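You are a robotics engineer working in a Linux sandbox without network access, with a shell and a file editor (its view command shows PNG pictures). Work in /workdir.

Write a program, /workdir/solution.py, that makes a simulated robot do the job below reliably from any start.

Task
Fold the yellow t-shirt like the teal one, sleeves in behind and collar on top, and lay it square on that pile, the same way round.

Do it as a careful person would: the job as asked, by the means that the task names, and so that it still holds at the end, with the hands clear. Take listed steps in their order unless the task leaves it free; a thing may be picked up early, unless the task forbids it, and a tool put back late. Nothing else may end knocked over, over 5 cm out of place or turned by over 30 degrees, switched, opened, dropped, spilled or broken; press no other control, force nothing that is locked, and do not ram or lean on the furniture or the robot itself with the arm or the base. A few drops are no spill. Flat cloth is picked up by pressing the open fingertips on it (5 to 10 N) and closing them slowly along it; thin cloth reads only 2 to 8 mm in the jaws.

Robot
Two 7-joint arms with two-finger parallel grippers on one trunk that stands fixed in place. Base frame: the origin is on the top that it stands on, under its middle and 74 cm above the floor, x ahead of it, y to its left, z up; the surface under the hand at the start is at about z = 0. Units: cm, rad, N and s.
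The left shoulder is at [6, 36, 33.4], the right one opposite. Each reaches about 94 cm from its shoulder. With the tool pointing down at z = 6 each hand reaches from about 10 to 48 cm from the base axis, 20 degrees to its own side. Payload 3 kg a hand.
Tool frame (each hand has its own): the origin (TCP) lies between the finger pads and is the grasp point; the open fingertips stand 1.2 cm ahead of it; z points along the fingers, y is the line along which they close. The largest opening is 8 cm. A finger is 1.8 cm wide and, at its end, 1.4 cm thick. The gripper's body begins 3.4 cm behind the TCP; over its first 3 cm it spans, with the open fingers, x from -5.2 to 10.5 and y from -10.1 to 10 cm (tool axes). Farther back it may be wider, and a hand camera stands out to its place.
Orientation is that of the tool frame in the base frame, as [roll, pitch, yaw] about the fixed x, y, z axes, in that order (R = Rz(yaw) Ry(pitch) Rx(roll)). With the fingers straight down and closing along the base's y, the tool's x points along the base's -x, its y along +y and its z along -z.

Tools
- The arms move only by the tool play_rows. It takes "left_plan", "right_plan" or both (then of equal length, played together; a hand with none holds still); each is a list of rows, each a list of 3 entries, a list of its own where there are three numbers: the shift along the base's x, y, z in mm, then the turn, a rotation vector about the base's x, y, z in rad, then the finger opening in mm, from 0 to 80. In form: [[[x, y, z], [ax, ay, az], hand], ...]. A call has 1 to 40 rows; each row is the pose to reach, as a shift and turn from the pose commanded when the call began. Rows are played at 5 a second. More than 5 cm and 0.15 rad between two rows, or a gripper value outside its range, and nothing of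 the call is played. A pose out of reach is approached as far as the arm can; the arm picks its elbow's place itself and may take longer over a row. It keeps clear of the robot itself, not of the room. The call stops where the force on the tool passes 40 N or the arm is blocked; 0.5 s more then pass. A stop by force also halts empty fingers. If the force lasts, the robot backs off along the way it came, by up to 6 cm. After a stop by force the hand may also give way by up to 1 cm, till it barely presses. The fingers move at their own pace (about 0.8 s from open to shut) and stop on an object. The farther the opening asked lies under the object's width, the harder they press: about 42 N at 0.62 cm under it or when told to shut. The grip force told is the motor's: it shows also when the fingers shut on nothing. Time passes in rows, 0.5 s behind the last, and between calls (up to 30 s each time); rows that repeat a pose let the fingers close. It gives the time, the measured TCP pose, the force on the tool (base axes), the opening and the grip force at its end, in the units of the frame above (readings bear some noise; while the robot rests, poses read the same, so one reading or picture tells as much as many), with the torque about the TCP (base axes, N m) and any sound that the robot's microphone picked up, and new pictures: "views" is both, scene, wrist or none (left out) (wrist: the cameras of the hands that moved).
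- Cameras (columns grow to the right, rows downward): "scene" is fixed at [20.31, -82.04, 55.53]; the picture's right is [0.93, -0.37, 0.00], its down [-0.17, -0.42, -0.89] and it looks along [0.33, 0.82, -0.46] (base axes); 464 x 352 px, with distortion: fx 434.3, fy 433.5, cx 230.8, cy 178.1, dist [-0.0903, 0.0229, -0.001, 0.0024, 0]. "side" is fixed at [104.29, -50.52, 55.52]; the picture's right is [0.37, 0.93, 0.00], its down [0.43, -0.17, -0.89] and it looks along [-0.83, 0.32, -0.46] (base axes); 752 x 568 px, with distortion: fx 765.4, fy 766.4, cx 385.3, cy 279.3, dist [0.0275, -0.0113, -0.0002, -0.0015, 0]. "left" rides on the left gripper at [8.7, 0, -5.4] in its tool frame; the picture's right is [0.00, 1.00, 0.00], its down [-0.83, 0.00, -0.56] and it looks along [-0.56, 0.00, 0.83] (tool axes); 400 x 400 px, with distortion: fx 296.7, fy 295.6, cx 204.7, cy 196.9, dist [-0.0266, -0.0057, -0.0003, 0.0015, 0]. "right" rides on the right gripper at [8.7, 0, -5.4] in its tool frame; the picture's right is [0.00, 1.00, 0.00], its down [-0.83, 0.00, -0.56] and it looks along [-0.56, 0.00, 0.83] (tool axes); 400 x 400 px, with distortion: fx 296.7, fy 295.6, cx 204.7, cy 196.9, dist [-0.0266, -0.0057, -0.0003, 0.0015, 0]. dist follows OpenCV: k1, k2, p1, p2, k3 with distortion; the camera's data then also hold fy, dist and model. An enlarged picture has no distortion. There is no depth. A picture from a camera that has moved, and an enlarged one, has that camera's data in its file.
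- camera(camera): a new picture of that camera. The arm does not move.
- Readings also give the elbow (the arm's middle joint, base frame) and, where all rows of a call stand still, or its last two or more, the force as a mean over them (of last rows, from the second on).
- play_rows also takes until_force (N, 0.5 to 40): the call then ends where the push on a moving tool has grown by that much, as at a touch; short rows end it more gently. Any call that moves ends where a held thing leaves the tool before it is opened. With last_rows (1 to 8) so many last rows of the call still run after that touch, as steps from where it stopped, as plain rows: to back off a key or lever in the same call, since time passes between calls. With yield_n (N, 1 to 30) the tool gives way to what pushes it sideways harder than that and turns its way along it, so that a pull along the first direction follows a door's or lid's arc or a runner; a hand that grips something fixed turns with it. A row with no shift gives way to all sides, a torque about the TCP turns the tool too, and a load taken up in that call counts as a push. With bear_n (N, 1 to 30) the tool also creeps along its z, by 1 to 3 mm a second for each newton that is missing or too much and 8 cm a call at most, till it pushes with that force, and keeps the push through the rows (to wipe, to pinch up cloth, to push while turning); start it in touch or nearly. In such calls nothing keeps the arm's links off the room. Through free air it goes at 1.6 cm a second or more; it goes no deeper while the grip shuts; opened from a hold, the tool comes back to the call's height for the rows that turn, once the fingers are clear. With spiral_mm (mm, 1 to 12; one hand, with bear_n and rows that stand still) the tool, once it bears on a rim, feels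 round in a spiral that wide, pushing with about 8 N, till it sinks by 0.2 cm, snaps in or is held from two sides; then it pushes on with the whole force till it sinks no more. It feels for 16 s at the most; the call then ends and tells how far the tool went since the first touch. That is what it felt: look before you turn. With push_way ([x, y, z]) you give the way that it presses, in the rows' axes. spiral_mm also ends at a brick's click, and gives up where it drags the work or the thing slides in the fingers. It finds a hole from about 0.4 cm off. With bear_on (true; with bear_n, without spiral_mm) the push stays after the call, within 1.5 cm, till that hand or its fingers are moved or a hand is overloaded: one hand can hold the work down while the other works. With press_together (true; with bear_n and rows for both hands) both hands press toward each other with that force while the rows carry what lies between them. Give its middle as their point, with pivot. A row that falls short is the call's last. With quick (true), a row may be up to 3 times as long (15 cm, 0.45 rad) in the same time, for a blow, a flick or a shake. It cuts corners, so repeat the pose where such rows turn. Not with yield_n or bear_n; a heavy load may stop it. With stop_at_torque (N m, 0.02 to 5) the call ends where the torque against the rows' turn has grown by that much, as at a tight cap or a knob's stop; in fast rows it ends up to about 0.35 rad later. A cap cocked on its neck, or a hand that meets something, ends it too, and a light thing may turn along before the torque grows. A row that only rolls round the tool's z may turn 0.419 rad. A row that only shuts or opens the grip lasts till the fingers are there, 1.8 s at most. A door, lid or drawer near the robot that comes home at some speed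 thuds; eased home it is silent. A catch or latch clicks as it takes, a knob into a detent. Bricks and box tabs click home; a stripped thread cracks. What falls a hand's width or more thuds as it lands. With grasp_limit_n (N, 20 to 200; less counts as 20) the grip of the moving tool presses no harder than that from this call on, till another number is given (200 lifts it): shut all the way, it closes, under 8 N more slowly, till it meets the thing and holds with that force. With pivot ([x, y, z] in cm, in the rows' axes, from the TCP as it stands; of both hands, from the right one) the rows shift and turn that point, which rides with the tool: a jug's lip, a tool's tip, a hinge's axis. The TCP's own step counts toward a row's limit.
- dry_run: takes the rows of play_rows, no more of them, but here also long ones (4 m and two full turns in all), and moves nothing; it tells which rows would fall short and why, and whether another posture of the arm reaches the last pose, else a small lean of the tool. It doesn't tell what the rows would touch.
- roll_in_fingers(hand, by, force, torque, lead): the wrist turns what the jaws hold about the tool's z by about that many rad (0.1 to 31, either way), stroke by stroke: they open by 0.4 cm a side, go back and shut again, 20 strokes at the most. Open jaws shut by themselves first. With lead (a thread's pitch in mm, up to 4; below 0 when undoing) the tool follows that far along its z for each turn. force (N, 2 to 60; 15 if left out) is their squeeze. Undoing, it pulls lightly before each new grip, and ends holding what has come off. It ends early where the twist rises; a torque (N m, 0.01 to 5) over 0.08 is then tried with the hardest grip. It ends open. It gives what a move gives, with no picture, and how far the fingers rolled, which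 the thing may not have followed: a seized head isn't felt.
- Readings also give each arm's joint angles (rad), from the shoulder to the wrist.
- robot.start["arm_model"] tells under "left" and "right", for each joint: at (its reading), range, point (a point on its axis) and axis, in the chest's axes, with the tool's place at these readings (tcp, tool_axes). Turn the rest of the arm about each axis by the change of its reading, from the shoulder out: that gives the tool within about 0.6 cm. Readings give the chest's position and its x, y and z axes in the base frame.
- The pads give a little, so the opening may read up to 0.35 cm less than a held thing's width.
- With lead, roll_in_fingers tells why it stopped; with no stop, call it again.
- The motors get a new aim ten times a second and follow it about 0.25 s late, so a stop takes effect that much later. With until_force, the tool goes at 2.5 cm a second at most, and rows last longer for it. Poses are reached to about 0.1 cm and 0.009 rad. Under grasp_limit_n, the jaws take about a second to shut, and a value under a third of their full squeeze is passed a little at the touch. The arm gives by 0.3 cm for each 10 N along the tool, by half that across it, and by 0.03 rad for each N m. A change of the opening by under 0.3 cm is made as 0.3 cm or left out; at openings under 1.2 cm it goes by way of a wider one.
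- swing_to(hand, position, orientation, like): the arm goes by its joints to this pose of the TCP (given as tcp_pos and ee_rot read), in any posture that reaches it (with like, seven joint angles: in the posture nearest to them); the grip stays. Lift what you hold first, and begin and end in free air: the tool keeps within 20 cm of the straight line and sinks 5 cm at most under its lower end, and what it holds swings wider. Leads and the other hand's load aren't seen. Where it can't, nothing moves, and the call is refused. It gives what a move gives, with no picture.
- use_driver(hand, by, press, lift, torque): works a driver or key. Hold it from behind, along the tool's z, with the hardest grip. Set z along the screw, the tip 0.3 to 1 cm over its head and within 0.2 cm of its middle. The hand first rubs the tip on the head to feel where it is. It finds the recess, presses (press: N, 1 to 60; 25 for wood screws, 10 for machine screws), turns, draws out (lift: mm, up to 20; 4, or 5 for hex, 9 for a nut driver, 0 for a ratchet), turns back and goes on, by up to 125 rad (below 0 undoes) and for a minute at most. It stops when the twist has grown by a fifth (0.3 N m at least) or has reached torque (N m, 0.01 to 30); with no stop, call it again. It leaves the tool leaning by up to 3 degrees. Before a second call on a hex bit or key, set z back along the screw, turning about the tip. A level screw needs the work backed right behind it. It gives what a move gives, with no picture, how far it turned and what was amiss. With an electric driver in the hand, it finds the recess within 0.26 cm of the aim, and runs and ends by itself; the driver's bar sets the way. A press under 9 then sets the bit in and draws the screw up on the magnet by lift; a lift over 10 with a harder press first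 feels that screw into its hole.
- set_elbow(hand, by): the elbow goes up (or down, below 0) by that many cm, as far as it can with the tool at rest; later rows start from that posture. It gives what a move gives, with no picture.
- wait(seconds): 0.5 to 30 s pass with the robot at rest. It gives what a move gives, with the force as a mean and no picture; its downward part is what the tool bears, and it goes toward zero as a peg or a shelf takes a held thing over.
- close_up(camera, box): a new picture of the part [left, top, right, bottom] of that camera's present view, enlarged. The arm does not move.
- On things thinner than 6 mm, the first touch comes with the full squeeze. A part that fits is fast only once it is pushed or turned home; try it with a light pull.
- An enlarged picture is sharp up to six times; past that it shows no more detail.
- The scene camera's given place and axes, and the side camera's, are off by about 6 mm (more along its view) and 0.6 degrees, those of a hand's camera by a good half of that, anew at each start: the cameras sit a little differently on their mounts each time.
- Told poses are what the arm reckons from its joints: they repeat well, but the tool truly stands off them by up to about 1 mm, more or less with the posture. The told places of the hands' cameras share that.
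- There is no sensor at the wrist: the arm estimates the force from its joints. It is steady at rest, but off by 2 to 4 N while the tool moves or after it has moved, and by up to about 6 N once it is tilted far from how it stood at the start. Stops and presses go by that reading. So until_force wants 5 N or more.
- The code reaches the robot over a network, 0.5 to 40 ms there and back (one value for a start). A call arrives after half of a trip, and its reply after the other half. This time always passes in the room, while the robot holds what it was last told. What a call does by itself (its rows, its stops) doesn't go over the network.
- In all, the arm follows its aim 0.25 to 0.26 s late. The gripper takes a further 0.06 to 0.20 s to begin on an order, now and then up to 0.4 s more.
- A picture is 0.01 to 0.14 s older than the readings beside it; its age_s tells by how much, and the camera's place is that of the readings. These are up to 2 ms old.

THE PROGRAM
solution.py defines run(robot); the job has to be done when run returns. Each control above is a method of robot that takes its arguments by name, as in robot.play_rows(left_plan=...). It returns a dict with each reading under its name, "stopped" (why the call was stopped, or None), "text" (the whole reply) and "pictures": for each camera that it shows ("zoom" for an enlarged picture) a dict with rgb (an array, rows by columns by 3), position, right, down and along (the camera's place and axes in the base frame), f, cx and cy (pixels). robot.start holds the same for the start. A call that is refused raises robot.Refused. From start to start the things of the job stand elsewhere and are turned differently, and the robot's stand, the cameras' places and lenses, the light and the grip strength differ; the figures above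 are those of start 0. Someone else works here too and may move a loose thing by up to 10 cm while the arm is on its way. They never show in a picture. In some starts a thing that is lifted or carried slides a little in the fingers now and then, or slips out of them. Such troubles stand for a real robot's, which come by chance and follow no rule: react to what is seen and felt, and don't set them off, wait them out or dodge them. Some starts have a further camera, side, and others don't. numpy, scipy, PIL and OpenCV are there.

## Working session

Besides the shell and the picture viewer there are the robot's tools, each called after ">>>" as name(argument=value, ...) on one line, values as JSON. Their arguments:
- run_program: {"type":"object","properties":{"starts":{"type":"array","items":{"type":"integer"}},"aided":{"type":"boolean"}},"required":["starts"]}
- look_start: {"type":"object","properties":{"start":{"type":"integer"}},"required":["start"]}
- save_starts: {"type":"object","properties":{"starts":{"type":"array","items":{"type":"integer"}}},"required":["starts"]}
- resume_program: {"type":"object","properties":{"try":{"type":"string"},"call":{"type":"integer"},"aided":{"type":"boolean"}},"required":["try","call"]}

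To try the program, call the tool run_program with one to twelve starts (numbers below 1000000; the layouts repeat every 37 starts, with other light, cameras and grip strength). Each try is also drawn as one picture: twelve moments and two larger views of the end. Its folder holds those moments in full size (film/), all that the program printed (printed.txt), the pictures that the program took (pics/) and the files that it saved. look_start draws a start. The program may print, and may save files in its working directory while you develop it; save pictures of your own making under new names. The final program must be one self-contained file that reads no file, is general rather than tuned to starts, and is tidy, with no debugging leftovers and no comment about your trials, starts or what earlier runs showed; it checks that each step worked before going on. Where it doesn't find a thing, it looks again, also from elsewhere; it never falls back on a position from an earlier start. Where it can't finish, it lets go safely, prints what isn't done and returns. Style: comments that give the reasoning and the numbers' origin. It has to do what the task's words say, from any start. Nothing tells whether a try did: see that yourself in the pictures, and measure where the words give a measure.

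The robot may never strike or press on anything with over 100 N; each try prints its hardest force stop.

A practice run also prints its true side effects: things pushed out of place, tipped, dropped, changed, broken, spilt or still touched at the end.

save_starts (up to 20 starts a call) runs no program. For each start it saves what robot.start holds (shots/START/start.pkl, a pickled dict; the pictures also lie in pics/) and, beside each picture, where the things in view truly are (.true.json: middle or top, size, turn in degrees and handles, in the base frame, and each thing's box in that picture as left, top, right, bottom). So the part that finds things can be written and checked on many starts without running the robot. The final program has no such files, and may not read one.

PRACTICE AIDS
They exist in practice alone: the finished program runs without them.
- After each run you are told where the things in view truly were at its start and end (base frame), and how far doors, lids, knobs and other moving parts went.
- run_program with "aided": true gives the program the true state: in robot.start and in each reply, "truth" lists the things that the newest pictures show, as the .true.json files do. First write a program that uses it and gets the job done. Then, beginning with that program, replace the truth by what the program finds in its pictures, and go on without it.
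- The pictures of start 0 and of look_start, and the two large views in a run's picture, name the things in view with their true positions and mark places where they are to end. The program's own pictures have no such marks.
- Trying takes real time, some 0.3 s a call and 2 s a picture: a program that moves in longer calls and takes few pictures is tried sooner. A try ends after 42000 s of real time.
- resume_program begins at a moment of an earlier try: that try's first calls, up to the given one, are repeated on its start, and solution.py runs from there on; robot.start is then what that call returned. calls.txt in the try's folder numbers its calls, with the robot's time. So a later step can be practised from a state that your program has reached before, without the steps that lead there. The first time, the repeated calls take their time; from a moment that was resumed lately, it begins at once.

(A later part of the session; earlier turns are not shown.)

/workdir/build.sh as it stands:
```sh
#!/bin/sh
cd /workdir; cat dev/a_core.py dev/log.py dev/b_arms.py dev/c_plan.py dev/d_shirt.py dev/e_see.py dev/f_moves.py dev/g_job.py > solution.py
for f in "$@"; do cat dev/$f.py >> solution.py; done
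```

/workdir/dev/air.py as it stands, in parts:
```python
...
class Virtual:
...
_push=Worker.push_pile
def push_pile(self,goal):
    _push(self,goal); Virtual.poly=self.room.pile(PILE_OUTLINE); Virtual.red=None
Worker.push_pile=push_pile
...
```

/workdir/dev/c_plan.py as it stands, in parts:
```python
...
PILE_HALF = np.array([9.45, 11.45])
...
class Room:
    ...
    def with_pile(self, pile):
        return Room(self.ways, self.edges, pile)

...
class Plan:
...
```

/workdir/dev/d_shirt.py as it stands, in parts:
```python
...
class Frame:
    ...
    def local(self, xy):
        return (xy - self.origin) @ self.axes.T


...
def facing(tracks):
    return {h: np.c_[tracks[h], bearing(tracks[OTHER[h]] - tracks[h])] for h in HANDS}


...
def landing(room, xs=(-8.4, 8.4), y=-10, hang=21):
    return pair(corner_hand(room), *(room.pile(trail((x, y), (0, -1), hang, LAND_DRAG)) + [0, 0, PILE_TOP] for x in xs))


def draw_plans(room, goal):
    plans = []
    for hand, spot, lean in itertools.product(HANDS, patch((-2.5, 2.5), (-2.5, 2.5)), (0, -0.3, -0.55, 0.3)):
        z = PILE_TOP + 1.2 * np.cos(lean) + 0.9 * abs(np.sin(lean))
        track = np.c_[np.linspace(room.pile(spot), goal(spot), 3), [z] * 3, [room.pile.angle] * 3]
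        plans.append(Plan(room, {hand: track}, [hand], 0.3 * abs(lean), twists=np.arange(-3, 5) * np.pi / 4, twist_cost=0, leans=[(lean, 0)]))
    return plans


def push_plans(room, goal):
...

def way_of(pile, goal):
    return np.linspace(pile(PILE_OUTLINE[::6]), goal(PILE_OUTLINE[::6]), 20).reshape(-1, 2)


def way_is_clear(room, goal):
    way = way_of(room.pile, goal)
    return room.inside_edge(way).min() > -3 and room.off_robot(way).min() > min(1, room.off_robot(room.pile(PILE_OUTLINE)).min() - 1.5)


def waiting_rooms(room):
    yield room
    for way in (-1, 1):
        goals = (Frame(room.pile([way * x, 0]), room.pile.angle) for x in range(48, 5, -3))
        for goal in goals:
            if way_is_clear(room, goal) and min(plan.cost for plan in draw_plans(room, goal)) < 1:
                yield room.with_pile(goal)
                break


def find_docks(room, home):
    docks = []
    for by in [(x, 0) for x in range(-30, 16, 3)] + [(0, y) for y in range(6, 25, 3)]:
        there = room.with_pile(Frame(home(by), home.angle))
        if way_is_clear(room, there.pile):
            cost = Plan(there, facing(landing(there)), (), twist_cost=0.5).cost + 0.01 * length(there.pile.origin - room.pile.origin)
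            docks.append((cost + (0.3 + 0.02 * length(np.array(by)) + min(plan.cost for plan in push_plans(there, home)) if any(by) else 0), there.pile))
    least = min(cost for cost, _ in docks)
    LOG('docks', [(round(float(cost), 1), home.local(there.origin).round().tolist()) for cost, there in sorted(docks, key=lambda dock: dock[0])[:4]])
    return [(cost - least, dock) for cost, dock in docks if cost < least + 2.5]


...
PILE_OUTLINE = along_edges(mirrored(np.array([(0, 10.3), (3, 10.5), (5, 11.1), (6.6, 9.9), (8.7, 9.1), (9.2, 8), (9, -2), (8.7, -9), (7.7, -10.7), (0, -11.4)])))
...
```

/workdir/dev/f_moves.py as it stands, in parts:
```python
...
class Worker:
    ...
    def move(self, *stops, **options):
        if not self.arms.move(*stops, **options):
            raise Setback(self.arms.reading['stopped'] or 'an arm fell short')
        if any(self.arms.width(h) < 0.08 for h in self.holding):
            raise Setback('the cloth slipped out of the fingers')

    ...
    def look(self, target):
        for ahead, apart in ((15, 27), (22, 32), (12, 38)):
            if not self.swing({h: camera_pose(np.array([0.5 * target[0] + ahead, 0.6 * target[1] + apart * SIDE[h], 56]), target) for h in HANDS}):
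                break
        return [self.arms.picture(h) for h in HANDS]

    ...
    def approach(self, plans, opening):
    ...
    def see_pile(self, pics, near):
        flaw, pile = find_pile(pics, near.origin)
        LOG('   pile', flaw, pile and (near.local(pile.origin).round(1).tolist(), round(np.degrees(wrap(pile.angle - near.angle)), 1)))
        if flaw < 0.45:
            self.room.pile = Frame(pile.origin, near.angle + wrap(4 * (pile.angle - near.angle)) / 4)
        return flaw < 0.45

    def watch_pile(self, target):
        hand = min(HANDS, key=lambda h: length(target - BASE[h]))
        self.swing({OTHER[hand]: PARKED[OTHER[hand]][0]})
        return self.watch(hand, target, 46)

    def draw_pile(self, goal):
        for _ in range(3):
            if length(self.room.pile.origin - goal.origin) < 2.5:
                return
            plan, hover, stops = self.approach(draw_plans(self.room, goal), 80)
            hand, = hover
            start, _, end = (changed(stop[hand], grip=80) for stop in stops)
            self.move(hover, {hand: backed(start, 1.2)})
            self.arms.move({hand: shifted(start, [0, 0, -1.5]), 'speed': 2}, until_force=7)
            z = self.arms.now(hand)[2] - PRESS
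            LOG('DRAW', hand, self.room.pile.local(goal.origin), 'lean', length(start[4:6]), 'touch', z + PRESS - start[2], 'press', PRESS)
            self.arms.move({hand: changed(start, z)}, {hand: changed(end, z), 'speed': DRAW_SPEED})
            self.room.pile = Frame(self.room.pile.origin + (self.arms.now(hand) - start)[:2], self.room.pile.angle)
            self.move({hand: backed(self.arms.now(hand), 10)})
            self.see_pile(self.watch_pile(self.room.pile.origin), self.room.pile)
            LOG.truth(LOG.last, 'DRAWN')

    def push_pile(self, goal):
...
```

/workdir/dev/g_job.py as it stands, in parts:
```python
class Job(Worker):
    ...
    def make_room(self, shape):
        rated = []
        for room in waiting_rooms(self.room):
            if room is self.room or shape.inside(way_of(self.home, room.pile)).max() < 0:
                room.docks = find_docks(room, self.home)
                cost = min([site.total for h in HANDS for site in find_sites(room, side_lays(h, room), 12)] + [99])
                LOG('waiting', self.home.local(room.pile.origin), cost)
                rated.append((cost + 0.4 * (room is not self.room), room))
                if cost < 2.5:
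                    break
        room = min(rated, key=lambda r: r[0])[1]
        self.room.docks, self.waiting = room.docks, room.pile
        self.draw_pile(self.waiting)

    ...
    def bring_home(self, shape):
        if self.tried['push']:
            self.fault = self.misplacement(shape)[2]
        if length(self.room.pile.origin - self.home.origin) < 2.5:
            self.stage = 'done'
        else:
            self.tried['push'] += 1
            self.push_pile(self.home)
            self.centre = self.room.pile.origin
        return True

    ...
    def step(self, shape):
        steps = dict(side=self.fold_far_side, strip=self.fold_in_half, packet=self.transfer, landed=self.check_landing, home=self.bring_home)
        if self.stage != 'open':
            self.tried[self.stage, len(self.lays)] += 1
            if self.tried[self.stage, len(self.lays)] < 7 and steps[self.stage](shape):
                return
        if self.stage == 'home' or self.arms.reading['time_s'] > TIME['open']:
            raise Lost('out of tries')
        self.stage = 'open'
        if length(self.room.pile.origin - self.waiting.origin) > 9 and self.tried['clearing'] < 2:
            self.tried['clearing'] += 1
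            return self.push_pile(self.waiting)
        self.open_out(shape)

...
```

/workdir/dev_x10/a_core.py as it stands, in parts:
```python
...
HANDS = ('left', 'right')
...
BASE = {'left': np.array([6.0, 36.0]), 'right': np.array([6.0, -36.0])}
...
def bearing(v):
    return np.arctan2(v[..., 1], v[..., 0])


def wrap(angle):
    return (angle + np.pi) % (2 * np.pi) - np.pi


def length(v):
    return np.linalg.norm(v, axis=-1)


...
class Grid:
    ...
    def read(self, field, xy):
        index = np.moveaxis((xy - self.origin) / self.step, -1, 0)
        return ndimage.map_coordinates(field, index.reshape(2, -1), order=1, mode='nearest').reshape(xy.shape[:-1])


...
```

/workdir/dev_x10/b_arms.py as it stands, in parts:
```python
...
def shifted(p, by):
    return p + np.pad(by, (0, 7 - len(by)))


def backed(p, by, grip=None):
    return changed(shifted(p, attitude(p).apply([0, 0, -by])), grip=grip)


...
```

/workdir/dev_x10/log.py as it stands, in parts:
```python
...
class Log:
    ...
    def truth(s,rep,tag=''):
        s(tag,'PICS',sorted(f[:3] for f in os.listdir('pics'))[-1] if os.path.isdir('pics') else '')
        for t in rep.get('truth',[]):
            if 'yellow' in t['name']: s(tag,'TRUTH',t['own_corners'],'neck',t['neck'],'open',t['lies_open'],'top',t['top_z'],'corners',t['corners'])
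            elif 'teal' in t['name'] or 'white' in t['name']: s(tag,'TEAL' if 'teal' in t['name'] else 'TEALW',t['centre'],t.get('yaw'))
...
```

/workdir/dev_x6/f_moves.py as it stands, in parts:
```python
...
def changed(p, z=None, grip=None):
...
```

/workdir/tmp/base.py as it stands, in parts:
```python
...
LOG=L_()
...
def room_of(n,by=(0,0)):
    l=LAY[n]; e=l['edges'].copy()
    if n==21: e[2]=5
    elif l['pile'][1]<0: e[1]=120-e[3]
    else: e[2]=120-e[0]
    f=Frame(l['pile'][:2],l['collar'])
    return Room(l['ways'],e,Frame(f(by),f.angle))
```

```bash
cd /workdir; for n in 1 8 13 34; do echo == $n; grep -v -E 'PICS|TRUTH|   dry|   clash|swing|^docks|^waiting|plan cost|SURVEY' runs/021_start$n/log.txt | sed -E 's/ e[0-9]+ q\[[^]]*\]//; s/real=[0-9]+ //' | cut -c1-210 | head -42; done
```

```text
== 1
room 0.11 [68.0, 30.0, 41.0, 39.0] [50.08, 17.88] 144
m4 t=12.4 rows=11 l:[29.7, 31.0, 17.8, -0.7, -0.1, 0.0] F[-0.2, 1.0, -0.5] w7.99 ERR3.2  
     | left hand out of reach, approached as far as the arm can: row 11 (row 11: the arm would meet the robot's body; short by 3.1 cm and 0.052 rad)
m5 t=16.5 rows=14 l:[59.5, 65.0, 29.9, -0.9, -0.0, 0.0] F[-0.4, 0.8, 0.0] w7.99  
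m7 t=32.4 rows=4 l:[53.6, 18.5, 6.6, -2.2, 0.0, 0.0] F[0.4, 1.5, 1.3] w7.99  
m8 t=34.1 rows=7 l:[53.6, 18.5, 5.2, -2.2, 0.0, 0.0] F[-0.5, 0.9, 1.2] w7.99 ERR1.3 {'until_force': 7} stopped in row 6 (left hand): the force on the tool changed by as much as was asked; the commanded pose now
DRAW left [-48.0, 0.0] lean 0.0 touch -0.19 press 0.3
m9 t=41.9 rows=36 l:[25.1, -20.3, 4.9, -2.2, 0.0, -0.0] F[1.0, 0.9, -0.5] w7.99  
m10 t=43.0 rows=3 l:[25.2, -20.3, 15.0, -2.2, 0.0, -0.0] F[-0.8, 0.7, -1.1] w7.99  
   pile 0.38 ([11.8, -0.4], np.float64(7.4))
DRAWN TEAL [29.4, -11.4, 3.1] 60.0
DRAWN TEALW [33.0, -6.0, 1.0] 58.0
m15 t=55.4 rows=4 l:[30.0, -15.0, 6.7, -2.1, 0.0, 0.0] F[0.0, 2.1, 0.6] w7.99  
m16 t=57.0 rows=7 l:[30.0, -15.0, 5.3, -2.1, 0.0, 0.0] F[0.4, 0.8, 0.0] w7.99 ERR1.4 {'until_force': 7} stopped in row 6 (left hand): the force on the tool changed by as much as was asked; the commanded pose no
DRAW left [-11.64, 1.86] lean 0.0 touch -0.12 press 0.3
m17 t=59.5 rows=10 l:[22.3, -24.3, 5.0, -2.1, 0.0, -0.0] F[1.3, 2.0, -0.1] w7.99  
m18 t=61.0 rows=3 l:[22.2, -24.2, 15.1, -2.1, 0.0, -0.0] F[-0.2, 0.8, -2.3] w7.99  
   pile 0.24 ([10.8, -2.1], np.float64(-5.2))
DRAWN TEAL [28.7, -12.3, 3.1] 55.0
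DRAWN TEALW [33.0, -6.0, 1.0] 58.0
m23 t=73.5 rows=4 l:[29.0, -15.9, 6.6, -2.2, -0.0, 0.0] F[0.7, 1.8, 1.1] w7.99  
m24 t=75.6 rows=7 l:[28.9, -16.1, 4.7, -2.2, -0.0, 0.0] F[-0.7, 1.8, 2.8] w7.99 ERR0.8 {'until_force': 7} stopped in row 7 (left hand): the force on the tool changed by as much as was asked; the commanded pose 
DRAW left [-10.62, 0.73] lean 0.0 touch -0.73 press 0.3
m25 t=76.7 rows=9 l:[28.6, -16.4, 4.6, -2.2, -0.0, 0.0] F[-0.7, 1.5, 2.4] w7.99 ERR10.1  stopped in row 3 (left hand): the force on the tool passed its limit at 40 N (the readings are from after the stop); the 
m26 t=77.8 rows=3 l:[28.7, -16.4, 14.6, -2.2, -0.0, -0.0] F[0.7, 0.9, -2.0] w7.99  
   pile 0.12 ([0.2, -0.0], np.float64(-0.1))
DRAWN TEAL [28.5, -12.6, 3.1] 55.0
DRAWN TEALW [33.0, -6.1, 1.0] 57.0
m31 t=95.5 rows=4 l:[31.5, -12.2, 6.6, -2.2, 0.0, -0.0] F[-0.4, 2.3, -1.0] w7.99  
m32 t=97.4 rows=7 l:[31.5, -12.2, 5.1, -2.2, -0.0, 0.0] F[0.0, 1.5, 1.1] w7.99 ERR1.2 {'until_force': 7} stopped in row 7 (left hand): the force on the tool changed by as much as was asked; the commanded pose n
DRAW left [13.81, -0.11] lean 0.0 touch -0.27 press 0.3
m33 t=100.1 rows=11 l:[39.4, -0.9, 4.9, -2.2, -0.0, -0.0] F[-1.3, -1.4, 3.6] w7.99  
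m34 t=101.4 rows=3 l:[39.4, -0.9, 14.8, -2.2, 0.0, -0.0] F[-0.2, 0.4, -1.4] w7.99  
   pile 0.12 ([-1.0, 0.0], np.float64(-0.7))
DRAWN TEAL [35.7, -2.3, 3.1] 54.0
DRAWN TEALW [35.2, -3.0, 1.0] 56.0
PUSH left [25.1, -0.45] lean 0.45 yaw 1.59
m39 t=116.1 rows=11 l:[29.2, -11.1, 1.9, -2.2, 0.3, 0.4] F[-1.3, -0.4, -0.2] w7.99  
m40 t=120.2 rows=18 l:[43.8, 9.2, 1.8, -2.2, 0.3, 0.4] F[-0.7, -0.5, -0.2] w7.99  
m41 t=121.5 rows=4 l:[39.3, 3.0, 12.6, -2.2, 0.3, 0.4] F[0.0, 1.2, -0.5] w7.99  
   pile 0.12 ([0.3, -0.8], np.float64(-4.3))
PUSHED TEAL [50.8, 17.6, 3.1] 49.0
== 8
room 0.14 [68.0, 30.0, 40.0, 39.0] [46.78, 13.85] 142
m4 t=12.8 rows=11 l:[30.2, 34.0, 17.8, -0.6, -0.1, 0.0] F[0.6, -1.8, -0.4] w7.99 ERR3.2  
     | left hand out of reach, approached as far as the arm can: row 11 (row 11: the arm would meet the robot's body; short by 3.1 cm and 0.052 rad)
m5 t=16.9 rows=14 l:[58.6, 66.0, 30.0, -0.8, -0.0, -0.0] F[0.2, -2.4, 1.0] w7.96  
m7 t=32.3 rows=4 l:[50.3, 14.3, 6.6, -2.2, 0.0, -0.0] F[0.4, -1.3, 0.6] w7.96  
m8 t=33.9 rows=7 l:[50.3, 14.3, 5.4, -2.2, 0.0, -0.0] F[-0.1, -1.1, 1.3] w7.96 ERR1.5 {'until_force': 7} stopped in row 5 (left hand): the force on the tool changed by as much as was asked; the commanded pose n
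DRAW left [-45.0, 0.0] lean 0.0 touch 0.0 press 0.3
m9 t=38.4 rows=20 l:[22.6, -21.1, 5.1, -2.2, -0.0, 0.0] F[1.1, -1.4, 0.7] w7.96  
m10 t=39.5 rows=3 l:[22.6, -21.2, 15.1, -2.2, -0.0, -0.0] F[0.6, -1.7, -0.2] w7.96  
   pile inf None
DRAWN TEAL [39.7, 3.8, 3.1] 37.0
m15 t=59.0 rows=4 l:[22.6, -21.1, 6.6, -2.2, -0.0, 0.0] F[0.0, -1.3, 0.7] w7.96  
m16 t=60.9 rows=7 l:[22.7, -21.1, 3.9, -2.2, 0.0, 0.0] F[0.4, 0.0, 0.7] w7.96 {'until_force': 7} 
DRAW left [23.92, 0.0] lean 0.0 touch -1.46 press 0.3
m17 t=63.6 rows=11 l:[37.3, -2.3, 3.6, -2.2, -0.0, -0.0] F[-0.7, -1.5, 0.5] w7.96  
m18 t=64.8 rows=3 l:[37.4, -2.1, 13.6, -2.2, -0.0, -0.0] F[1.6, -1.5, -1.2] w7.96  
   pile 0.24 ([11.9, 1.2], np.float64(-2.8))
DRAWN TEAL [40.6, 7.9, 3.1] 49.0
DRAWN TEALW [43.8, 9.3, 1.0] 42.0
m23 t=76.8 rows=4 l:[36.6, 7.2, 6.7, -2.3, 0.0, 0.0] F[-0.1, -1.0, 0.2] w7.96  
m24 t=78.9 rows=8 l:[36.6, 7.3, 5.0, -2.3, -0.0, 0.0] F[-0.7, -0.3, 4.7] w7.96 ERR1.1 {'until_force': 7} stopped in row 8 (left hand): the force on the tool passed its limit at 40 N (the readings are from after
DRAW left [-11.81, -1.87] lean 0.0 touch -0.42 press 0.3
m25 t=80.9 rows=7 l:[30.4, -3.1, 4.5, -2.3, 0.0, 0.0] F[0.5, -0.9, -0.3] w7.96  
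m26 t=82.0 rows=3 l:[30.3, -3.1, 14.6, -2.3, 0.0, 0.0] F[0.7, -1.3, -1.1] w7.96  
   pile 0.22 ([2.4, -0.2], np.float64(-10.3))
DRAWN TEAL [35.9, -1.1, 3.0] 37.0
DRAWN TEALW [43.0, 5.8, 1.0] 39.0
FAILED Traceback (most recent call last):
  File "solution.py", line 1452, in run
    job.push_pile(job.home)
    ~~~~~~~~~~~~~^^^^^^^^^^
  File "solution.py", line 1054, in push_pile
    plan, hover, stops = self.approach(push_plans(self.room, goal), 80)
                         ~~~~~~~~~~~~~^^^^^^^^^^^^^^^^^^^^^^^^^^^^^^^^^
  File "solution.py", line 983, in approach
    raise NoWay('the arms have no way for the next step')
<run_path>.NoWay: the arms have no way for the next step

== 13
room 0.13 [62.0, 29.0, 39.0, 40.0] [45.94, 11.17] 141
m4 t=14.2 rows=12 l:[31.1, 33.0, 12.5, -0.8, -0.1, 0.0] F[0.0, -1.1, -0.8] w7.99 ERR2.1  
     | left hand out of reach, approached as far as the arm can: row 12 (row 12: the arm would meet the robot's body; short by 2.1 cm and 0.035 rad)
m5 t=14.9 rows=1 l:[31.1, 32.9, 12.5, -0.8, -0.1, 0.0] F[0.1, -1.0, -0.8] w7.99 ERR3.3  
     | left hand out of reach, approached as far as the arm can: row 1 (row 1: the arm would meet the robot's body; short by 3.3 cm and 0.052 rad)
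m6 t=16.2 rows=1 l:[31.1, 32.9, 12.5, -0.8, -0.1, 0.0] F[0.0, -1.0, -0.8] w0.0 ERR4.4  
     | left hand out of reach, approached as far as the arm can: row 1 (row 1: the arm would meet the robot's body; short by 4.4 cm and 0.035 rad)
m8 t=33.3 rows=4 l:[49.5, 11.6, 6.6, -2.2, -0.0, -0.0] F[0.4, -1.5, 0.0] w7.99  
m9 t=34.9 rows=7 l:[49.4, 11.5, 5.3, -2.2, -0.0, -0.0] F[-0.9, -1.3, -0.8] w7.99 ERR1.4 {'until_force': 7} stopped in row 5 (left hand): the force on the tool changed by as much as was asked; the commanded pose
DRAW left [-42.0, -0.0] lean 0.0 touch -0.09 press 0.8
m10 t=39.2 rows=19 l:[23.1, -21.2, 4.8, -2.2, 0.0, 0.0] F[2.5, -0.1, 8.2] w7.99  
m11 t=40.4 rows=3 l:[23.2, -21.1, 14.5, -2.2, -0.0, 0.0] F[0.5, -1.3, -1.1] w7.99  
   pile 0.13 ([4.3, -0.5], np.float64(-1.0))
DRAWN TEAL [22.6, -18.4, 3.1] 49.0
DRAWN TEALW [24.3, -15.8, 1.0] 48.0
m16 t=53.3 rows=4 l:[26.3, -18.2, 6.6, -2.3, 0.0, 0.0] F[0.0, -0.4, -1.4] w7.99  
m17 t=55.2 rows=7 l:[26.3, -18.2, 5.2, -2.3, 0.0, -0.0] F[0.7, -1.2, -1.0] w7.99 ERR1.3 {'until_force': 7} stopped in row 7 (left hand): the force on the tool changed by as much as was asked; the commanded pose
DRAW left [-4.29, 0.51] lean 0.0 touch -0.22 press 0.8
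m18 t=56.3 rows=3 l:[23.3, -21.2, 4.8, -2.3, -0.0, 0.0] F[5.9, 2.4, 8.6] w7.99  
m19 t=57.4 rows=3 l:[23.0, -21.1, 14.3, -2.3, -0.0, -0.0] F[0.0, -1.2, -1.0] w7.99  
   pile 0.13 ([1.0, -0.0], np.float64(-0.3))
DRAWN TEAL [20.1, -20.6, 3.1] 49.0
DRAWN TEALW [22.0, -17.9, 1.0] 48.0
m24 t=75.8 rows=4 l:[23.9, -20.5, 6.7, -2.3, 0.0, -0.0] F[-1.4, -0.9, -0.8] w7.99  
m25 t=77.6 rows=7 l:[23.9, -20.4, 5.1, -2.3, 0.0, -0.0] F[-0.3, -0.5, -2.1] w7.99 ERR1.2 {'until_force': 7} stopped in row 7 (left hand): the force on the tool passed its limit at 40 N (the readings are from af
DRAW left [19.9, 0.6] lean 0.0 touch -0.28 press 0.8
m26 t=78.8 rows=10 l:[25.2, -19.0, 5.0, -2.3, -0.0, 0.0] F[2.0, -0.4, 3.6] w7.99 ERR18.0  stopped in row 4 (left hand): the force on the tool passed its limit at 40 N (the readings are from after the stop); the
m27 t=79.9 rows=3 l:[25.2, -18.9, 14.9, -2.3, -0.0, 0.0] F[-1.2, -1.4, -2.4] w7.99  
   pile 0.14 ([-0.7, -0.1], np.float64(-0.3))
DRAWN TEAL [21.0, -19.7, 3.1] 49.0
DRAWN TEALW [22.6, -17.3, 1.0] 47.0
m32 t=93.0 rows=4 l:[24.8, -19.5, 6.6, -2.3, -0.0, -0.0] F[-0.6, -0.8, -2.8] w7.99  
m33 t=94.6 rows=7 l:[24.8, -19.6, 5.4, -2.3, -0.0, 0.0] F[1.1, -2.7, -1.3] w7.99 ERR1.5 {'until_force': 7} stopped in row 5 (left hand): the force on the tool changed by as much as was asked; the commanded pose
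DRAW left [18.64, 0.79] lean 0.0 touch 0.0 press 0.8
m34 t=96.9 rows=9 l:[36.2, -4.9, 4.9, -2.3, -0.0, -0.0] F[-1.7, -5.6, 5.1] w7.99  
m35 t=98.0 rows=3 l:[36.2, -4.7, 14.5, -2.3, -0.0, 0.0] F[0.4, -1.7, -3.6] w7.99  
   pile 0.1 ([-2.7, -0.2], np.float64(-0.6))
DRAWN TEAL [30.7, -7.3, 3.1] 48.0
DRAWN TEALW [31.5, -6.0, 1.0] 47.0
m40 t=110.4 rows=4 l:[34.7, -7.1, 6.6, -1.5, -0.0, 0.0] F[0.0, -0.9, 0.0] w7.99  
m41 t=112.2 rows=7 l:[34.7, -7.1, 5.1, -1.5, -0.0, -0.0] F[0.1, -1.7, -1.7] w7.99 ERR1.2 {'until_force': 7} stopped in row 7 (left hand): the force on the tool passed its limit at 40 N (the readings are from af
DRAW left [2.74, 0.21] lean 0.0 touch -0.26 press 0.8
== 34
room 0.09 [68.0, 34.0, 21.0, 35.0] [44.19, 18.34] 140
m4 t=11.9 rows=11 l:[29.1, 35.4, 19.3, -0.5, -0.1, -0.0] F[0.2, -0.1, -0.4] w8.0 ERR1.1  
     | left hand out of reach, approached as far as the arm can: row 11 (row 11: the arm would meet the robot's body; short by 1.1 cm and 0.017 rad)
m5 t=12.6 rows=1 l:[29.1, 35.5, 19.3, -0.5, -0.1, -0.0] F[0.1, 0.0, -0.4] w8.0 ERR2.7  
     | left hand out of reach, approached as far as the arm can: row 1 (row 1: the arm would meet the robot's body; short by 2.7 cm and 0.035 rad)
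m6 t=13.4 rows=1 l:[29.1, 35.5, 19.3, -0.5, -0.1, -0.0] F[0.1, 0.0, -0.4] w8.0 ERR2.7  
     | left hand out of reach, approached as far as the arm can: row 1 (row 1: the arm would meet the robot's body; short by 2.7 cm and 0.035 rad)
m7 t=14.1 rows=1 l:[29.1, 35.5, 19.3, -0.5, -0.1, -0.0] F[0.1, -0.1, -0.4] w8.0 ERR2.7  
     | left hand out of reach, approached as far as the arm can: row 1 (row 1: the arm would meet the robot's body; short by 2.7 cm and 0.035 rad)
m8 t=15.3 rows=1 l:[28.5, 36.1, 21.5, -0.5, -0.1, -0.0] F[-0.6, 0.8, 0.6] w0.0 ERR1.5  
     | left hand out of reach, approached as far as the arm can: row 1 (row 1: the arm would meet the robot's body; short by 1.4 cm and 0.017 rad)
m9 t=16.0 rows=1 l:[28.5, 36.1, 21.5, -0.5, -0.1, -0.0] F[-0.6, 0.8, 0.6] w0.0 ERR2.7  
     | left hand out of reach, approached as far as the arm can: row 1 (row 1: the arm would meet the robot's body; short by 2.7 cm and 0.035 rad)
m10 t=16.7 rows=1 l:[28.5, 36.1, 21.5, -0.5, -0.1, -0.0] F[-0.6, 0.8, 0.5] w0.0 ERR2.7  
     | left hand out of reach, approached as far as the arm can: row 1 (row 1: the arm would meet the robot's body; short by 2.7 cm and 0.035 rad)
m11 t=17.5 rows=1 l:[28.5, 36.1, 21.5, -0.5, -0.1, -0.0] F[-0.6, 0.8, 0.5] w0.0 ERR2.7  
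     | left hand out of reach, approached as far as the arm can: row 1 (row 1: the arm would meet the robot's body; short by 2.7 cm and 0.035 rad)
m13 t=39.5 rows=4 l:[47.7, 18.6, 6.7, -2.3, 0.0, -0.0] F[1.0, 0.5, -0.6] w8.0  
m14 t=41.0 rows=7 l:[47.7, 18.7, 5.4, -2.3, 0.0, -0.0] F[-1.3, -2.3, 0.4] w8.0 ERR1.5 {'until_force': 7} stopped in row 5 (left hand): the force on the tool changed by as much as was asked; the commanded pose n
DRAW left [-45.0, -0.0] lean 0.0 touch -0.04 press 0.3
m15 t=48.3 rows=34 l:[19.0, -16.0, 5.1, -2.3, -0.0, 0.0] F[0.6, -1.0, -0.7] w8.0  
m16 t=49.4 rows=3 l:[19.0, -16.0, 15.1, -2.3, -0.0, 0.0] F[0.4, -0.1, -0.6] w8.0  
   pile inf None
DRAWN TEAL [35.1, 5.0, 3.1] 31.0
m21 t=67.7 rows=4 l:[19.1, -15.9, 6.7, -2.3, -0.0, -0.0] F[-0.2, -0.1, -1.5] w8.0  
m22 t=69.6 rows=7 l:[19.0, -16.0, 3.9, -2.3, 0.0, -0.0] F[-1.1, -0.8, 0.0] w8.0 {'until_force': 7} 
DRAW left [24.02, 0.01] lean 0.0 touch -1.51 press 0.3
m23 t=73.9 rows=19 l:[34.2, 2.5, 3.6, -2.3, -0.0, 0.0] F[0.7, -1.4, 0.1] w8.0  
m24 t=75.0 rows=3 l:[34.3, 2.4, 13.6, -2.3, -0.0, 0.0] F[0.6, -0.3, -0.4] w8.0  
   pile 0.12 ([12.4, 1.2], np.float64(-1.5))
DRAWN TEAL [37.7, 12.5, 3.1] 47.0
DRAWN TEALW [39.1, 9.7, 1.0] 33.0
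m28 t=84.7 rows=4 r:[38.0, 8.9, 6.6, 0.9, 0.0, 0.0] F[-0.4, -1.9, 0.3] w8.0  
m29 t=86.5 rows=7 r:[38.0, 8.9, 5.0, 0.9, 0.0, 0.0] F[-1.1, -2.2, 4.2] w8.0 ERR1.1 {'until_force': 7} stopped in row 7 (right hand): the force on the tool passed its limit at 40 N (the readings are from after t
DRAW right [-12.34, -1.57] lean 0.0 touch -0.36 press 0.3
m30 t=89.0 rows=10 r:[31.2, -1.3, 4.8, 0.9, 0.0, 0.0] F[1.6, 0.1, 7.1] w8.0  
m31 t=90.2 rows=3 r:[31.0, -1.4, 14.7, 0.9, 0.0, 0.0] F[0.5, -1.7, -0.8] w8.0  
   pile 0.12 ([0.5, 0.1], np.float64(-0.3))
DRAWN TEAL [31.2, 2.7, 3.1] 47.0
DRAWN TEALW [33.6, 1.4, 1.0] 33.0
FAILED Traceback (most recent call last):
  File "solution.py", line 1452, in run
```

```bash
cd /workdir && grep -h -B1 '40 N' runs/021_start{5,10,35,3}/log.txt | sed -E 's/ e[0-9]+ q\[[^]]*\]//; s/real=[0-9]+ //' | cut -c1-330 | head -30; grep -h -m1 'passed its limit' runs/021_start13/log.txt | cut -c150-700; for n in 2 5 10 13 0 11 35 3 18; do echo == $n; grep -E '^DRAW|^PUSH|^END|NoWay' runs/021_start$n/log.txt | tr '\n' ';' | sed -E 's/DRAWN TEALW/W/g; s/DRAWN TEAL/T/g; s/PUSHED TEALW/W/g; s/PUSHED TEAL/T/g; s/, [13]\.[01]\]/]/g' | cut -c1-700; echo; done
```

```text
DRAW left [12.0, 0.0] lean 0.0 touch -0.32 press 0.8
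m10 t=50.0 rows=10 l:[60.9, 30.5, 5.0, -2.3, 0.0, -0.0] F[-0.9, 0.9, 4.8] w7.98 ERR12.1  stopped in row 3 (left hand): the force on the tool passed its limit at 40 N (the readings are from after the stop); the commanded pose is now the measured one
--
m22 t=76.6 rows=4 l:[46.3, 13.0, 6.6, -1.3, -0.0, 0.0] F[0.7, -1.2, 0.1] w7.99  
m23 t=78.2 rows=7 l:[46.2, 13.0, 5.2, -1.3, -0.0, 0.0] F[-0.2, -0.8, 0.8] w7.99 ERR1.3 {'until_force': 7} stopped in row 6 (left hand): the force on the tool passed its limit at 40 N (the readings are from after the stop); the commanded pose is now the measured one
--
DRAW left [-5.37, -0.37] lean 0.0 touch -0.04 press 0.55
m30 t=89.8 rows=4 l:[43.5, 8.9, 5.2, -1.4, 0.0, 0.0] F[0.5, -0.9, -0.3] w7.99 ERR5.1  stopped in row 3 (left hand): the force on the tool passed its limit at 40 N (the readings are from after the stop); the commanded pose is now the measured one
--
m8 t=35.0 rows=4 r:[27.3, -51.2, 6.8, -0.7, -0.2, 0.2] F[1.9, 1.3, 1.4] w7.99  
m9 t=37.1 rows=7 r:[27.1, -51.1, 5.1, -0.7, -0.2, 0.2] F[3.6, 1.2, 4.5] w7.99 ERR1.0 {'until_force': 7} stopped in row 7 (right hand): the force on the tool passed its limit at 40 N (the readings are from after the stop); the commanded pose is now the measured one
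DRAW right [-0.0, 24.0] lean 0.3 touch -0.48 press 0.3
m10 t=38.4 rows=11 r:[29.4, -48.5, 5.0, -0.7, -0.2, 0.2] F[1.5, 1.3, 4.5] w7.99 ERR20.6  stopped in row 4 (right hand): the force on the tool passed its limit at 40 N (the readings are from after the stop); the commanded pose is now the measured one
--
m8 t=37.5 rows=4 r:[38.1, -52.0, 6.6, 0.7, -0.0, -0.0] F[-1.9, -0.1, -0.6] w8.0  
m9 t=39.0 rows=7 r:[38.1, -52.1, 5.2, 0.7, -0.0, 0.0] F[-1.2, 0.2, 1.4] w7.99 ERR1.3 {'until_force': 7} stopped in row 5 (right hand): the force on the tool passed its limit at 40 N (the readings are from after the stop); the commanded pose is now the measured one
--
m14 t=47.6 rows=4 r:[43.1, -47.7, 6.7, 0.8, 0.0, -0.0] F[-0.8, 0.8, 1.3] w8.0  
m15 t=49.6 rows=7 r:[43.1, -47.7, 4.9, 0.8, -0.0, 0.0] F[-1.7, -0.5, 5.6] w8.0 ERR1.0 {'until_force': 7} stopped in row 7 (right hand): the force on the tool passed its limit at 40 N (the readings are from after the stop); the commanded pose is now the measured one
 7} stopped in row 7 (left hand): the force on the tool passed its limit at 40 N (the readings are from after the stop); the commanded pose is now the measured one
== 2
DRAW left [12.0, 0.0] lean 0.0 touch -0.36 press 0.55;DRAWN PICS 021;DRAWN TRUTH [[27.8, 24.7, 0.2], [32.8, 32.3, 0.2], [33.0, 36.4, 0.1], [21.6, 22.2, 0.1]] neck [20.6, 39.8, 0.2] open 0.21 top 7.3 corners [[34.9, 36.4], [21.8, 42.9, 0.7], [17.2, 24.9, 3.8], [24.8, 18.7, 1.3]];T [51.7, 18.7] 43.0;W [51.7, 18.5] 40.0;PUSH left [-11.17, 0.12] lean 0.45 yaw -1.57;PUSHED PICS 030;PUSHED TRUTH [[27.8, 24.7, 0.2], [32.8, 32.3, 0.2], [33.0, 36.4, 0.1], [21.6, 22.2, 0.1]] neck [20.6, 39.8, 0.2] open 0.21 top 7.3 corners [[34.9, 36.4], [21.8, 42.9, 0.7], [17.2, 24.9, 3.8], [24.8, 18.7, 1.3]];T [44.9, 11.1] 47.0;W [44.5, 10.7] 45.0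;END [0.99, -0.79];

== 5
DRAW left [12.0, 0.0] lean 0.0 touch -0.32 press 0.8;DRAWN PICS 022;DRAWN TRUTH [[80.7, 78.6, -73.8], [80.5, 83.7, -69.7], [75.6, 78.9, -73.9], [71.4, 70.1, -73.9]] neck [66.3, 92.0, -73.8] open 0.2 top -67.0 corners [[67.9, 94.4, -73.4], [62.7, 84.2, -73.5], [71.0, 68.9, -72.8], [81.1, 79.5, -73.6]];T [57.5, 30.2] 50.0;W [57.1, 29.8] 47.0;DRAW left [12.01, 0.13] lean 0.0 touch -0.12 press 0.8;DRAWN PICS 032;DRAWN TRUTH [[80.7, 78.6, -73.8], [80.5, 83.7, -69.7], [75.6, 78.9, -73.9], [71.4, 70.1, -73.9]] neck [66.3, 92.0, -73.8] open 0.2 top -67.0 corners [[67.9, 94.4, -73.4], [62.7, 84.2, -73.5], [71.0, 68.9, -72.8], [81.1, 79.5, -73.6]];T [64.4, 38.8] 50.0;W [63.8, 38.2] 47.0;PUSH left [-11

== 10
DRAW left [-39.0, 0.0] lean 0.0 touch 0.02 press 0.55;DRAWN PICS 023;DRAWN TRUTH [[81.6, 84.7, -73.8], [68.4, 86.4, -73.9], [52.0, 93.0, -71.6], [67.8, 76.4, -73.9]] neck [68.7, 93.9, -73.8] open 0.3 top -66.9 corners [[68.3, 98.0, -73.2], [50.1, 91.8, -73.8], [65.9, 73.2, -73.1], [82.0, 81.2, -73.8]];T [45.4, 16.7] 60.0;DRAW left [12.07, -0.03] lean 0.0 touch -1.49 press 0.55;DRAWN PICS 036;DRAWN TRUTH [[81.6, 84.7, -73.8], [68.4, 86.4, -73.9], [52.0, 93.0, -71.6], [67.8, 76.4, -73.9]] neck [68.7, 93.9, -73.8] open 0.3 top -66.9 corners [[68.3, 98.0, -73.2], [50.1, 91.8, -73.8], [65.9, 73.2, -73.1], [82.0, 81.2, -73.8]];T [45.4, 16.7] 60.0;W [48.4, 21.3] 57.0;DRAW left [-14.72, 1.32] lean 0

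== 13
DRAW left [-42.0, -0.0] lean 0.0 touch -0.09 press 0.8;DRAWN PICS 023;DRAWN TRUTH [[33.5, 29.0, 0.2], [37.5, 37.3, 0.2], [37.1, 41.3, 0.1], [27.7, 25.6, 0.1]] neck [24.4, 42.9, 0.2] open 0.21 top 7.3 corners [[38.9, 41.6], [25.0, 46.1, 0.7], [23.0, 27.7, 3.8], [31.5, 22.7, 1.3]];T [22.6, -18.4] 49.0;W [24.3, -15.8] 48.0;DRAW left [-4.29, 0.51] lean 0.0 touch -0.22 press 0.8;DRAWN PICS 037;DRAWN TRUTH [[33.5, 29.0, 0.2], [37.5, 37.3, 0.2], [37.1, 41.3, 0.1], [27.7, 25.6, 0.1]] neck [24.4, 42.9, 0.2] open 0.21 top 7.3 corners [[38.9, 41.6], [25.0, 46.1, 0.7], [23.0, 27.7, 3.8], [31.5, 22.7, 1.3]];T [20.1, -20.6] 49.0;W [22.0, -17.9] 48.0;DRAW left [19.9, 0.6] lean 0.0 touch -0.28 press 0.8;DRA

== 0
DRAW right [0.0, 15.0] lean 0.3 touch 1.35 press 0.55;DRAWN PICS 024;DRAWN TRUTH [[33.6, -38.4, 4.5], [35.3, -32.8, 5.3], [34.2, -42.7, 4.3], [36.9, -39.9, 1.6]] neck [39.5, -45.7, 4.3] open 0.15 top 8.4 corners [[48.1, -41.2, 1.5], [42.1, -31.8, 3.3], [31.9, -31.3, 3.5], [36.5, -47.9, 4.8]];T [27.4, -47.6] -47.0;W [27.2, -47.6] -50.0;PUSH right [0.22, -15.03] lean 0.45 yaw 0.0;PUSHED PICS 033;PUSHED TRUTH [[28.1, -40.1, 4.3], [34.9, -31.3], [29.9, -46.4, 4.3], [33.8, -43.1, 1.7]] neck [35.8, -49.3, 4.3] open 0.21 top 8.3 corners [[42.9, -48.0, 5.0], [41.6, -29.6, 1.2], [28.6, -32.6, 2.9], [32.3, -51.2, 4.3]];T [23.7, -50.2] -51.0;W [24.7, -49.7] -52.0;END [-0.07, -0.04];

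== 11
DRAW left [0.0, 18.0] lean 0.3 touch -0.26 press 0.8;DRAWN PICS 023;DRAWN TRUTH [[69.1, -67.1, -73.8], [72.1, -61.3, -71.4], [69.5, -63.1, -73.9], [59.8, -54.8, -72.9]] neck [81.3, -52.2, -73.8] open 0.2 top -65.9 corners [[83.2, -53.9, -73.6], [75.3, -47.8, -73.4], [58.3, -53.8, -73.7], [69.7, -67.4, -73.1]];T [37.8, -32.0] -46.0;W [36.5, -32.9] -49.0;PUSH right [0.14, -17.3] lean 0.45 yaw -0.01;PUSHED PICS 032;PUSHED TRUTH [[69.1, -67.1, -73.8], [72.1, -61.3, -71.4], [69.5, -63.1, -73.9], [59.8, -54.8, -72.9]] neck [81.3, -52.2, -73.8] open 0.2 top -65.9 corners [[83.2, -53.9, -73.6], [75.3, -47.8, -73.4], [58.3, -53.8, -73.7], [69.7, -67.4, -73.1]];T [26.0, -44.2] -43.0;W [25.5, -43.7] -4

== 35
DRAW right [-0.0, 24.0] lean 0.3 touch -0.48 press 0.3;DRAWN PICS 021;DRAWN TRUTH [[68.2, -74.6, -73.8], [70.7, -70.1, -73.6], [66.6, -64.5, -73.9], [55.0, -57.2, -73.4]] neck [77.9, -54.2, -73.8] open 0.28 top -67.7 corners [[82.1, -56.2, -73.1], [66.9, -49.9, -72.4], [53.6, -54.2, -73.7], [67.0, -74.6, -73.8]];T [25.0, -48.6] -43.0;W [24.6, -48.5] -45.0;DRAW right [0.44, 21.14] lean 0.3 touch -0.03 press 0.3;DRAWN PICS 031;DRAWN TRUTH [[68.2, -74.6, -73.8], [70.7, -70.1, -73.6], [66.6, -64.5, -73.9], [55.0, -57.2, -73.4]] neck [77.9, -54.2, -73.8] open 0.28 top -67.7 corners [[82.1, -56.2, -73.1], [66.9, -49.9, -72.4], [53.6, -54.2, -73.7], [67.0, -74.6, -73.8]];T [35.9, -37.6] -35.0;W [27

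== 3
DRAW right [0.0, 9.0] lean 0.0 touch -0.16 press 0.55;DRAWN PICS 021;DRAWN TRUTH [[79.4, -72.7, -73.7], [88.5, -70.9, -71.2], [86.8, -65.5, -73.9], [66.6, -60.0, -73.9]] neck [90.0, -56.0, -73.9] open 0.29 top -67.7 corners [[96.6, -60.5, -73.2], [94.9, -54.7, -73.2], [64.9, -59.0, -73.5], [78.3, -72.4, -73.8]];T [39.0, -48.0] -44.0;W [38.1, -48.3] -47.0;DRAW right [-0.22, 2.55] lean 0.0 touch -0.49 press 0.55;DRAWN PICS 031;DRAWN TRUTH [[79.4, -72.7, -73.7], [88.5, -70.9, -71.2], [86.8, -65.5, -73.9], [66.6, -60.0, -73.9]] neck [90.0, -56.0, -73.9] open 0.29 top -67.7 corners [[96.6, -60.5, -73.2], [94.9, -54.7, -73.2], [64.9, -59.0, -73.5], [78.3, -72.4, -73.8]];T [40.4, -46.6] -44.0;W [38

== 18
DRAW left [-0.0, 18.0] lean 0.3 touch -0.29 press 0.8;DRAWN PICS 032;DRAWN TRUTH [[59.1, 21.7, -73.0], [82.5, 11.3, -73.5], [69.8, 0.0, -73.6], [54.5, 7.8, -73.9]] neck [75.5, 15.1, -73.8] open 0.31 top -65.4 corners [[74.1, -0.8, -73.1], [81.8, 16.6, -73.6], [59.1, 21.7, -73.0], [53.3, 9.7, -72.5]];T [37.4, -30.9] -42.0;W [37.1, -30.7] -45.0;PUSH right [-0.35, -17.71] lean 0.45 yaw 0.0;PUSHED PICS 040;PUSHED TRUTH [[59.1, 21.7, -73.0], [82.5, 11.3, -73.5], [69.8, 0.0, -73.6], [54.5, 7.8, -73.9]] neck [75.5, 15.1, -73.8] open 0.31 top -65.4 corners [[74.1, -0.8, -73.1], [81.8, 16.6, -73.6], [59.1, 21.7, -73.0], [53.3, 9.7, -72.5]];T [26.1, -44.3] -40.0;W [25.7, -43.8] -42.0;END [0.59, -0.01]
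```

```bash
cd /workdir && python - <<'EOF'
p='dev/d_shirt.py'; s=open(p).read()
a=s.index("def draw_plans"); b=s.index("def way_of")
s=s[:a]+'''def push_plans(room, goal, loaded):
    by = room.pile.local(goal.origin)
    outward = -np.sign(by) * (abs(by) == abs(by).max())
    bare = room.with_pile(Frame((999, 0), 0))
    stances = [(0, -0.6), (0, -0.45), (np.pi, 0.5)] + ([] if loaded else [(0, -0.25), (0, 0), (np.pi, 0), (np.pi, 0.25)])
    plans = []
    for hand, (twist, lean), aside in itertools.product(HANDS, stances, (0, -3, 3)):
        if max(length(frame.origin - BASE[hand]) for frame in (room.pile, goal)) < 85:
            face = outward * (PILE_HALF + 0.7) + aside * outward[::-1]
            z = 0.7 + 1.2 * np.cos(lean) + 0.3 * abs(lean)
            points = [room.pile(face + 3 * outward), *np.linspace(room.pile(face), goal(face), 3)]
            track = [(*point, z, bearing(outward @ goal.axes)) for point in points]
            plans.append(Plan(bare, {hand: track}, [hand], 0.1 * abs(aside) + 0.3 * (0.6 - abs(lean)), twists=(twist,), twist_cost=0, leans=[(lean, 0)]))
    return plans


def push_cost(room, goal, loaded=False):
    distance = length(goal.origin - room.pile.origin)
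    return min([plan.cost for plan in push_plans(room, goal, loaded)] + [99]) + 0.01 * distance if distance > 1 else 0


'''+s[b:]
s=s.replace("if way_is_clear(room, goal) and min(plan.cost for plan in draw_plans(room, goal)) < 1:","if way_is_clear(room, goal) and push_cost(room, goal) + push_cost(room.with_pile(goal), room.pile) < 2.5:")
a=s.index("            cost = Plan(there, facing(landing(there))"); b=s.index("    least = min(cost for cost, _ in docks)")
s=s[:a]+'''            cost = Plan(there, facing(landing(there)), (), twist_cost=0.5).cost
            docks.append((cost + (push_cost(room, there.pile) + push_cost(there, home, loaded=True) if cost < 4 else 9), there.pile))
'''+s[b:]
open(p,'w').write(s)

p='dev/f_moves.py'; s=open(p).read()
a=s.index("    def draw_pile")
s=s[:a]+'''    def push_pile(self, goal, loaded):
        plan, hover, stops = self.approach(push_plans(self.room, goal, loaded), 80)
        hand, = hover
        beside, touch, _, end = (changed(stop[hand], grip=80) for stop in stops)
        LOG('PUSH', hand, self.room.pile.local(goal.origin), 'lean', length(touch[4:6]), 'yaw', wrap(touch[3] - goal.angle), 'at', self.room.pile.local(touch[:2]))
        self.move(hover, {hand: backed(beside, 4)}, {hand: beside, 'speed': 8}, {hand: touch, 'speed': 5})
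        self.arms.move({hand: end, 'speed': 9})
        now = self.arms.now(hand)
        self.room.pile = Frame(goal.origin + (now - end)[:2], goal.angle)
        clear = shifted(now, 0.6 * (beside - touch)[:2])
        self.move({hand: clear}, {hand: backed(clear, 12)})

    def move_bare_pile(self, goal):
        for _ in range(3):
            before = self.room.pile.origin
            if length(before - goal.origin) < 2.5:
                return
            self.push_pile(goal, loaded=False)
            expected = self.room.pile
            self.see_pile(self.watch_pile(expected.origin), expected) or self.see_pile(self.look((before + expected.origin) / 2), expected)
            LOG.truth(LOG.last, 'PUSHED')
'''
open(p,'w').write(s)
p='dev/g_job.py'; s=open(p).read()
s=s.replace("self.draw_pile(","self.move_bare_pile(").replace("self.push_pile(self.home)","self.push_pile(self.home, loaded=True)").replace("self.push_pile(self.waiting)","self.push_pile(self.waiting, loaded=True)")
open(p,'w').write(s)
p='dev/air.py'; s=open(p).read()
s=s.replace("""def push_pile(self,goal):
    _push(self,goal); Virtual.poly=self.room.pile(PILE_OUTLINE); Virtual.red=None""","""def push_pile(self,goal,loaded):
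    _push(self,goal,loaded)
    if loaded: Virtual.poly=self.room.pile(PILE_OUTLINE); Virtual.red=None""")
open(p,'w').write(s)
EOF
cat > tmp/t71.py <<'EOF'
exec(open('/workdir/tmp/base.py').read())
for n in map(int,sys.argv[1:]):
    r=room_of(n); home=r.pile; out=[]
    for d in (12,15,18,21):
        g=Frame(home([0,d]),home.angle); p=min(push_plans(r,g,False),key=lambda p:p.cost); h=p.moving[0]; t=p.stops[1][h]
        there=r.with_pile(g)
        out.append(f"{d}: {p.cost:.1f} {h[0]} lean{length(t[4:6]):.2f} yaw{wrap(t[3]-home.angle):.0f} x{home.local(t[:2])[0]:.0f} land{Plan(there, facing(landing(there)), (), twist_cost=0.5).cost:.1f} back{push_cost(there,home,True):.1f}")
    print(n,*out[1:3],sep=' | ')
EOF
OMP_NUM_THREADS=1 python tmp/t71.py 0 3 4 7 9 11 12 14 15 17 18 19 20 22 24 25 26 27 28 29 30 31 32 33 35 36
```

```text
0 | 15: 1.1 r lean0.60 yaw-3 x3 land0.1 back0.5 | 18: 1.2 r lean0.60 yaw-3 x3 land0.1 back0.5
3 | 15: 0.3 r lean0.25 yaw-0 x0 land0.1 back0.5 | 18: 0.3 r lean0.25 yaw-0 x0 land0.1 back0.5
4 | 15: 2.1 r lean0.60 yaw-3 x3 land0.3 back0.5 | 18: 2.1 r lean0.60 yaw-3 x3 land0.1 back0.5
7 | 15: 0.8 r lean0.60 yaw-3 x3 land0.2 back0.5 | 18: 1.0 r lean0.60 yaw-3 x3 land0.1 back0.5
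9 | 15: 0.4 r lean0.25 yaw0 x-0 land0.1 back0.5 | 18: 0.4 r lean0.25 yaw0 x-0 land0.1 back0.5
11 | 15: 10.7 r lean0.60 yaw-3 x3 land0.3 back0.5 | 18: 8.9 r lean0.60 yaw-3 x3 land0.2 back0.5
12 | 15: 0.3 r lean0.25 yaw0 x0 land0.3 back0.5 | 18: 0.3 r lean0.25 yaw0 x0 land0.1 back0.5
14 | 15: 0.7 r lean0.45 yaw-3 x3 land0.2 back0.5 | 18: 0.8 r lean0.60 yaw-3 x3 land0.1 back0.5
15 | 15: 0.2 r lean0.00 yaw0 x0 land0.2 back0.5 | 18: 0.2 r lean0.00 yaw0 x0 land0.1 back0.5
17 | 15: 6.4 r lean0.60 yaw-3 x3 land0.3 back0.5 | 18: 5.5 r lean0.60 yaw-3 x3 land0.2 back0.5
18 | 15: 9.3 r lean0.60 yaw-3 x3 land0.3 back0.5 | 18: 7.3 r lean0.60 yaw-3 x3 land0.2 back0.5
19 | 15: 1.6 r lean0.60 yaw-3 x3 land0.2 back0.5 | 18: 1.6 r lean0.60 yaw-3 x3 land0.1 back0.5
20 | 15: 4.4 r lean0.60 yaw-3 x3 land0.2 back0.5 | 18: 3.8 r lean0.60 yaw-3 x3 land0.1 back0.5
22 | 15: 2.0 r lean0.60 yaw-3 x3 land0.2 back0.5 | 18: 2.0 r lean0.60 yaw-3 x3 land0.1 back0.5
24 | 15: 0.9 r lean0.60 yaw-3 x3 land0.3 back0.5 | 18: 1.0 r lean0.60 yaw-3 x3 land0.1 back0.5
25 | 15: 0.2 r lean0.00 yaw0 x0 land0.1 back0.5 | 18: 0.2 r lean0.00 yaw0 x0 land0.1 back0.5
26 | 15: 0.2 r lean0.00 yaw0 x-0 land0.1 back0.5 | 18: 0.2 r lean0.00 yaw0 x-0 land0.1 back0.5
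27 | 15: 0.8 r lean0.45 yaw-3 x3 land0.2 back0.5 | 18: 0.8 r lean0.60 yaw-3 x3 land0.1 back0.5
28 | 15: 0.5 r lean0.60 yaw-3 x-0 land0.3 back0.5 | 18: 0.6 r lean0.25 yaw0 x3 land0.1 back0.5
29 | 15: 0.8 r lean0.60 yaw-3 x3 land0.2 back0.5 | 18: 0.8 r lean0.60 yaw-3 x3 land0.1 back0.5
30 | 15: 0.8 r lean0.60 yaw-3 x3 land1.0 back0.5 | 18: 0.9 r lean0.60 yaw-3 x3 land0.3 back0.5
31 | 15: 1.0 r lean0.60 yaw3 x3 land1.0 back0.5 | 18: 1.4 r lean0.60 yaw3 x3 land0.7 back0.5
32 | 15: 1.2 r lean0.60 yaw-3 x3 land0.1 back0.5 | 18: 1.4 r lean0.60 yaw-3 x3 land0.1 back0.5
33 | 15: 0.8 r lean0.60 yaw3 x3 land0.2 back0.5 | 18: 0.8 r lean0.60 yaw3 x3 land0.1 back0.5
35 | 15: 0.8 r lean0.60 yaw-3 x3 land1.1 back0.5 | 18: 1.1 r lean0.60 yaw-3 x3 land0.9 back0.5
36 | 15: 3.6 r lean0.60 yaw-3 x3 land0.2 back0.5 | 18: 3.3 r lean0.60 yaw-3 x3 land0.1 back0.5
```

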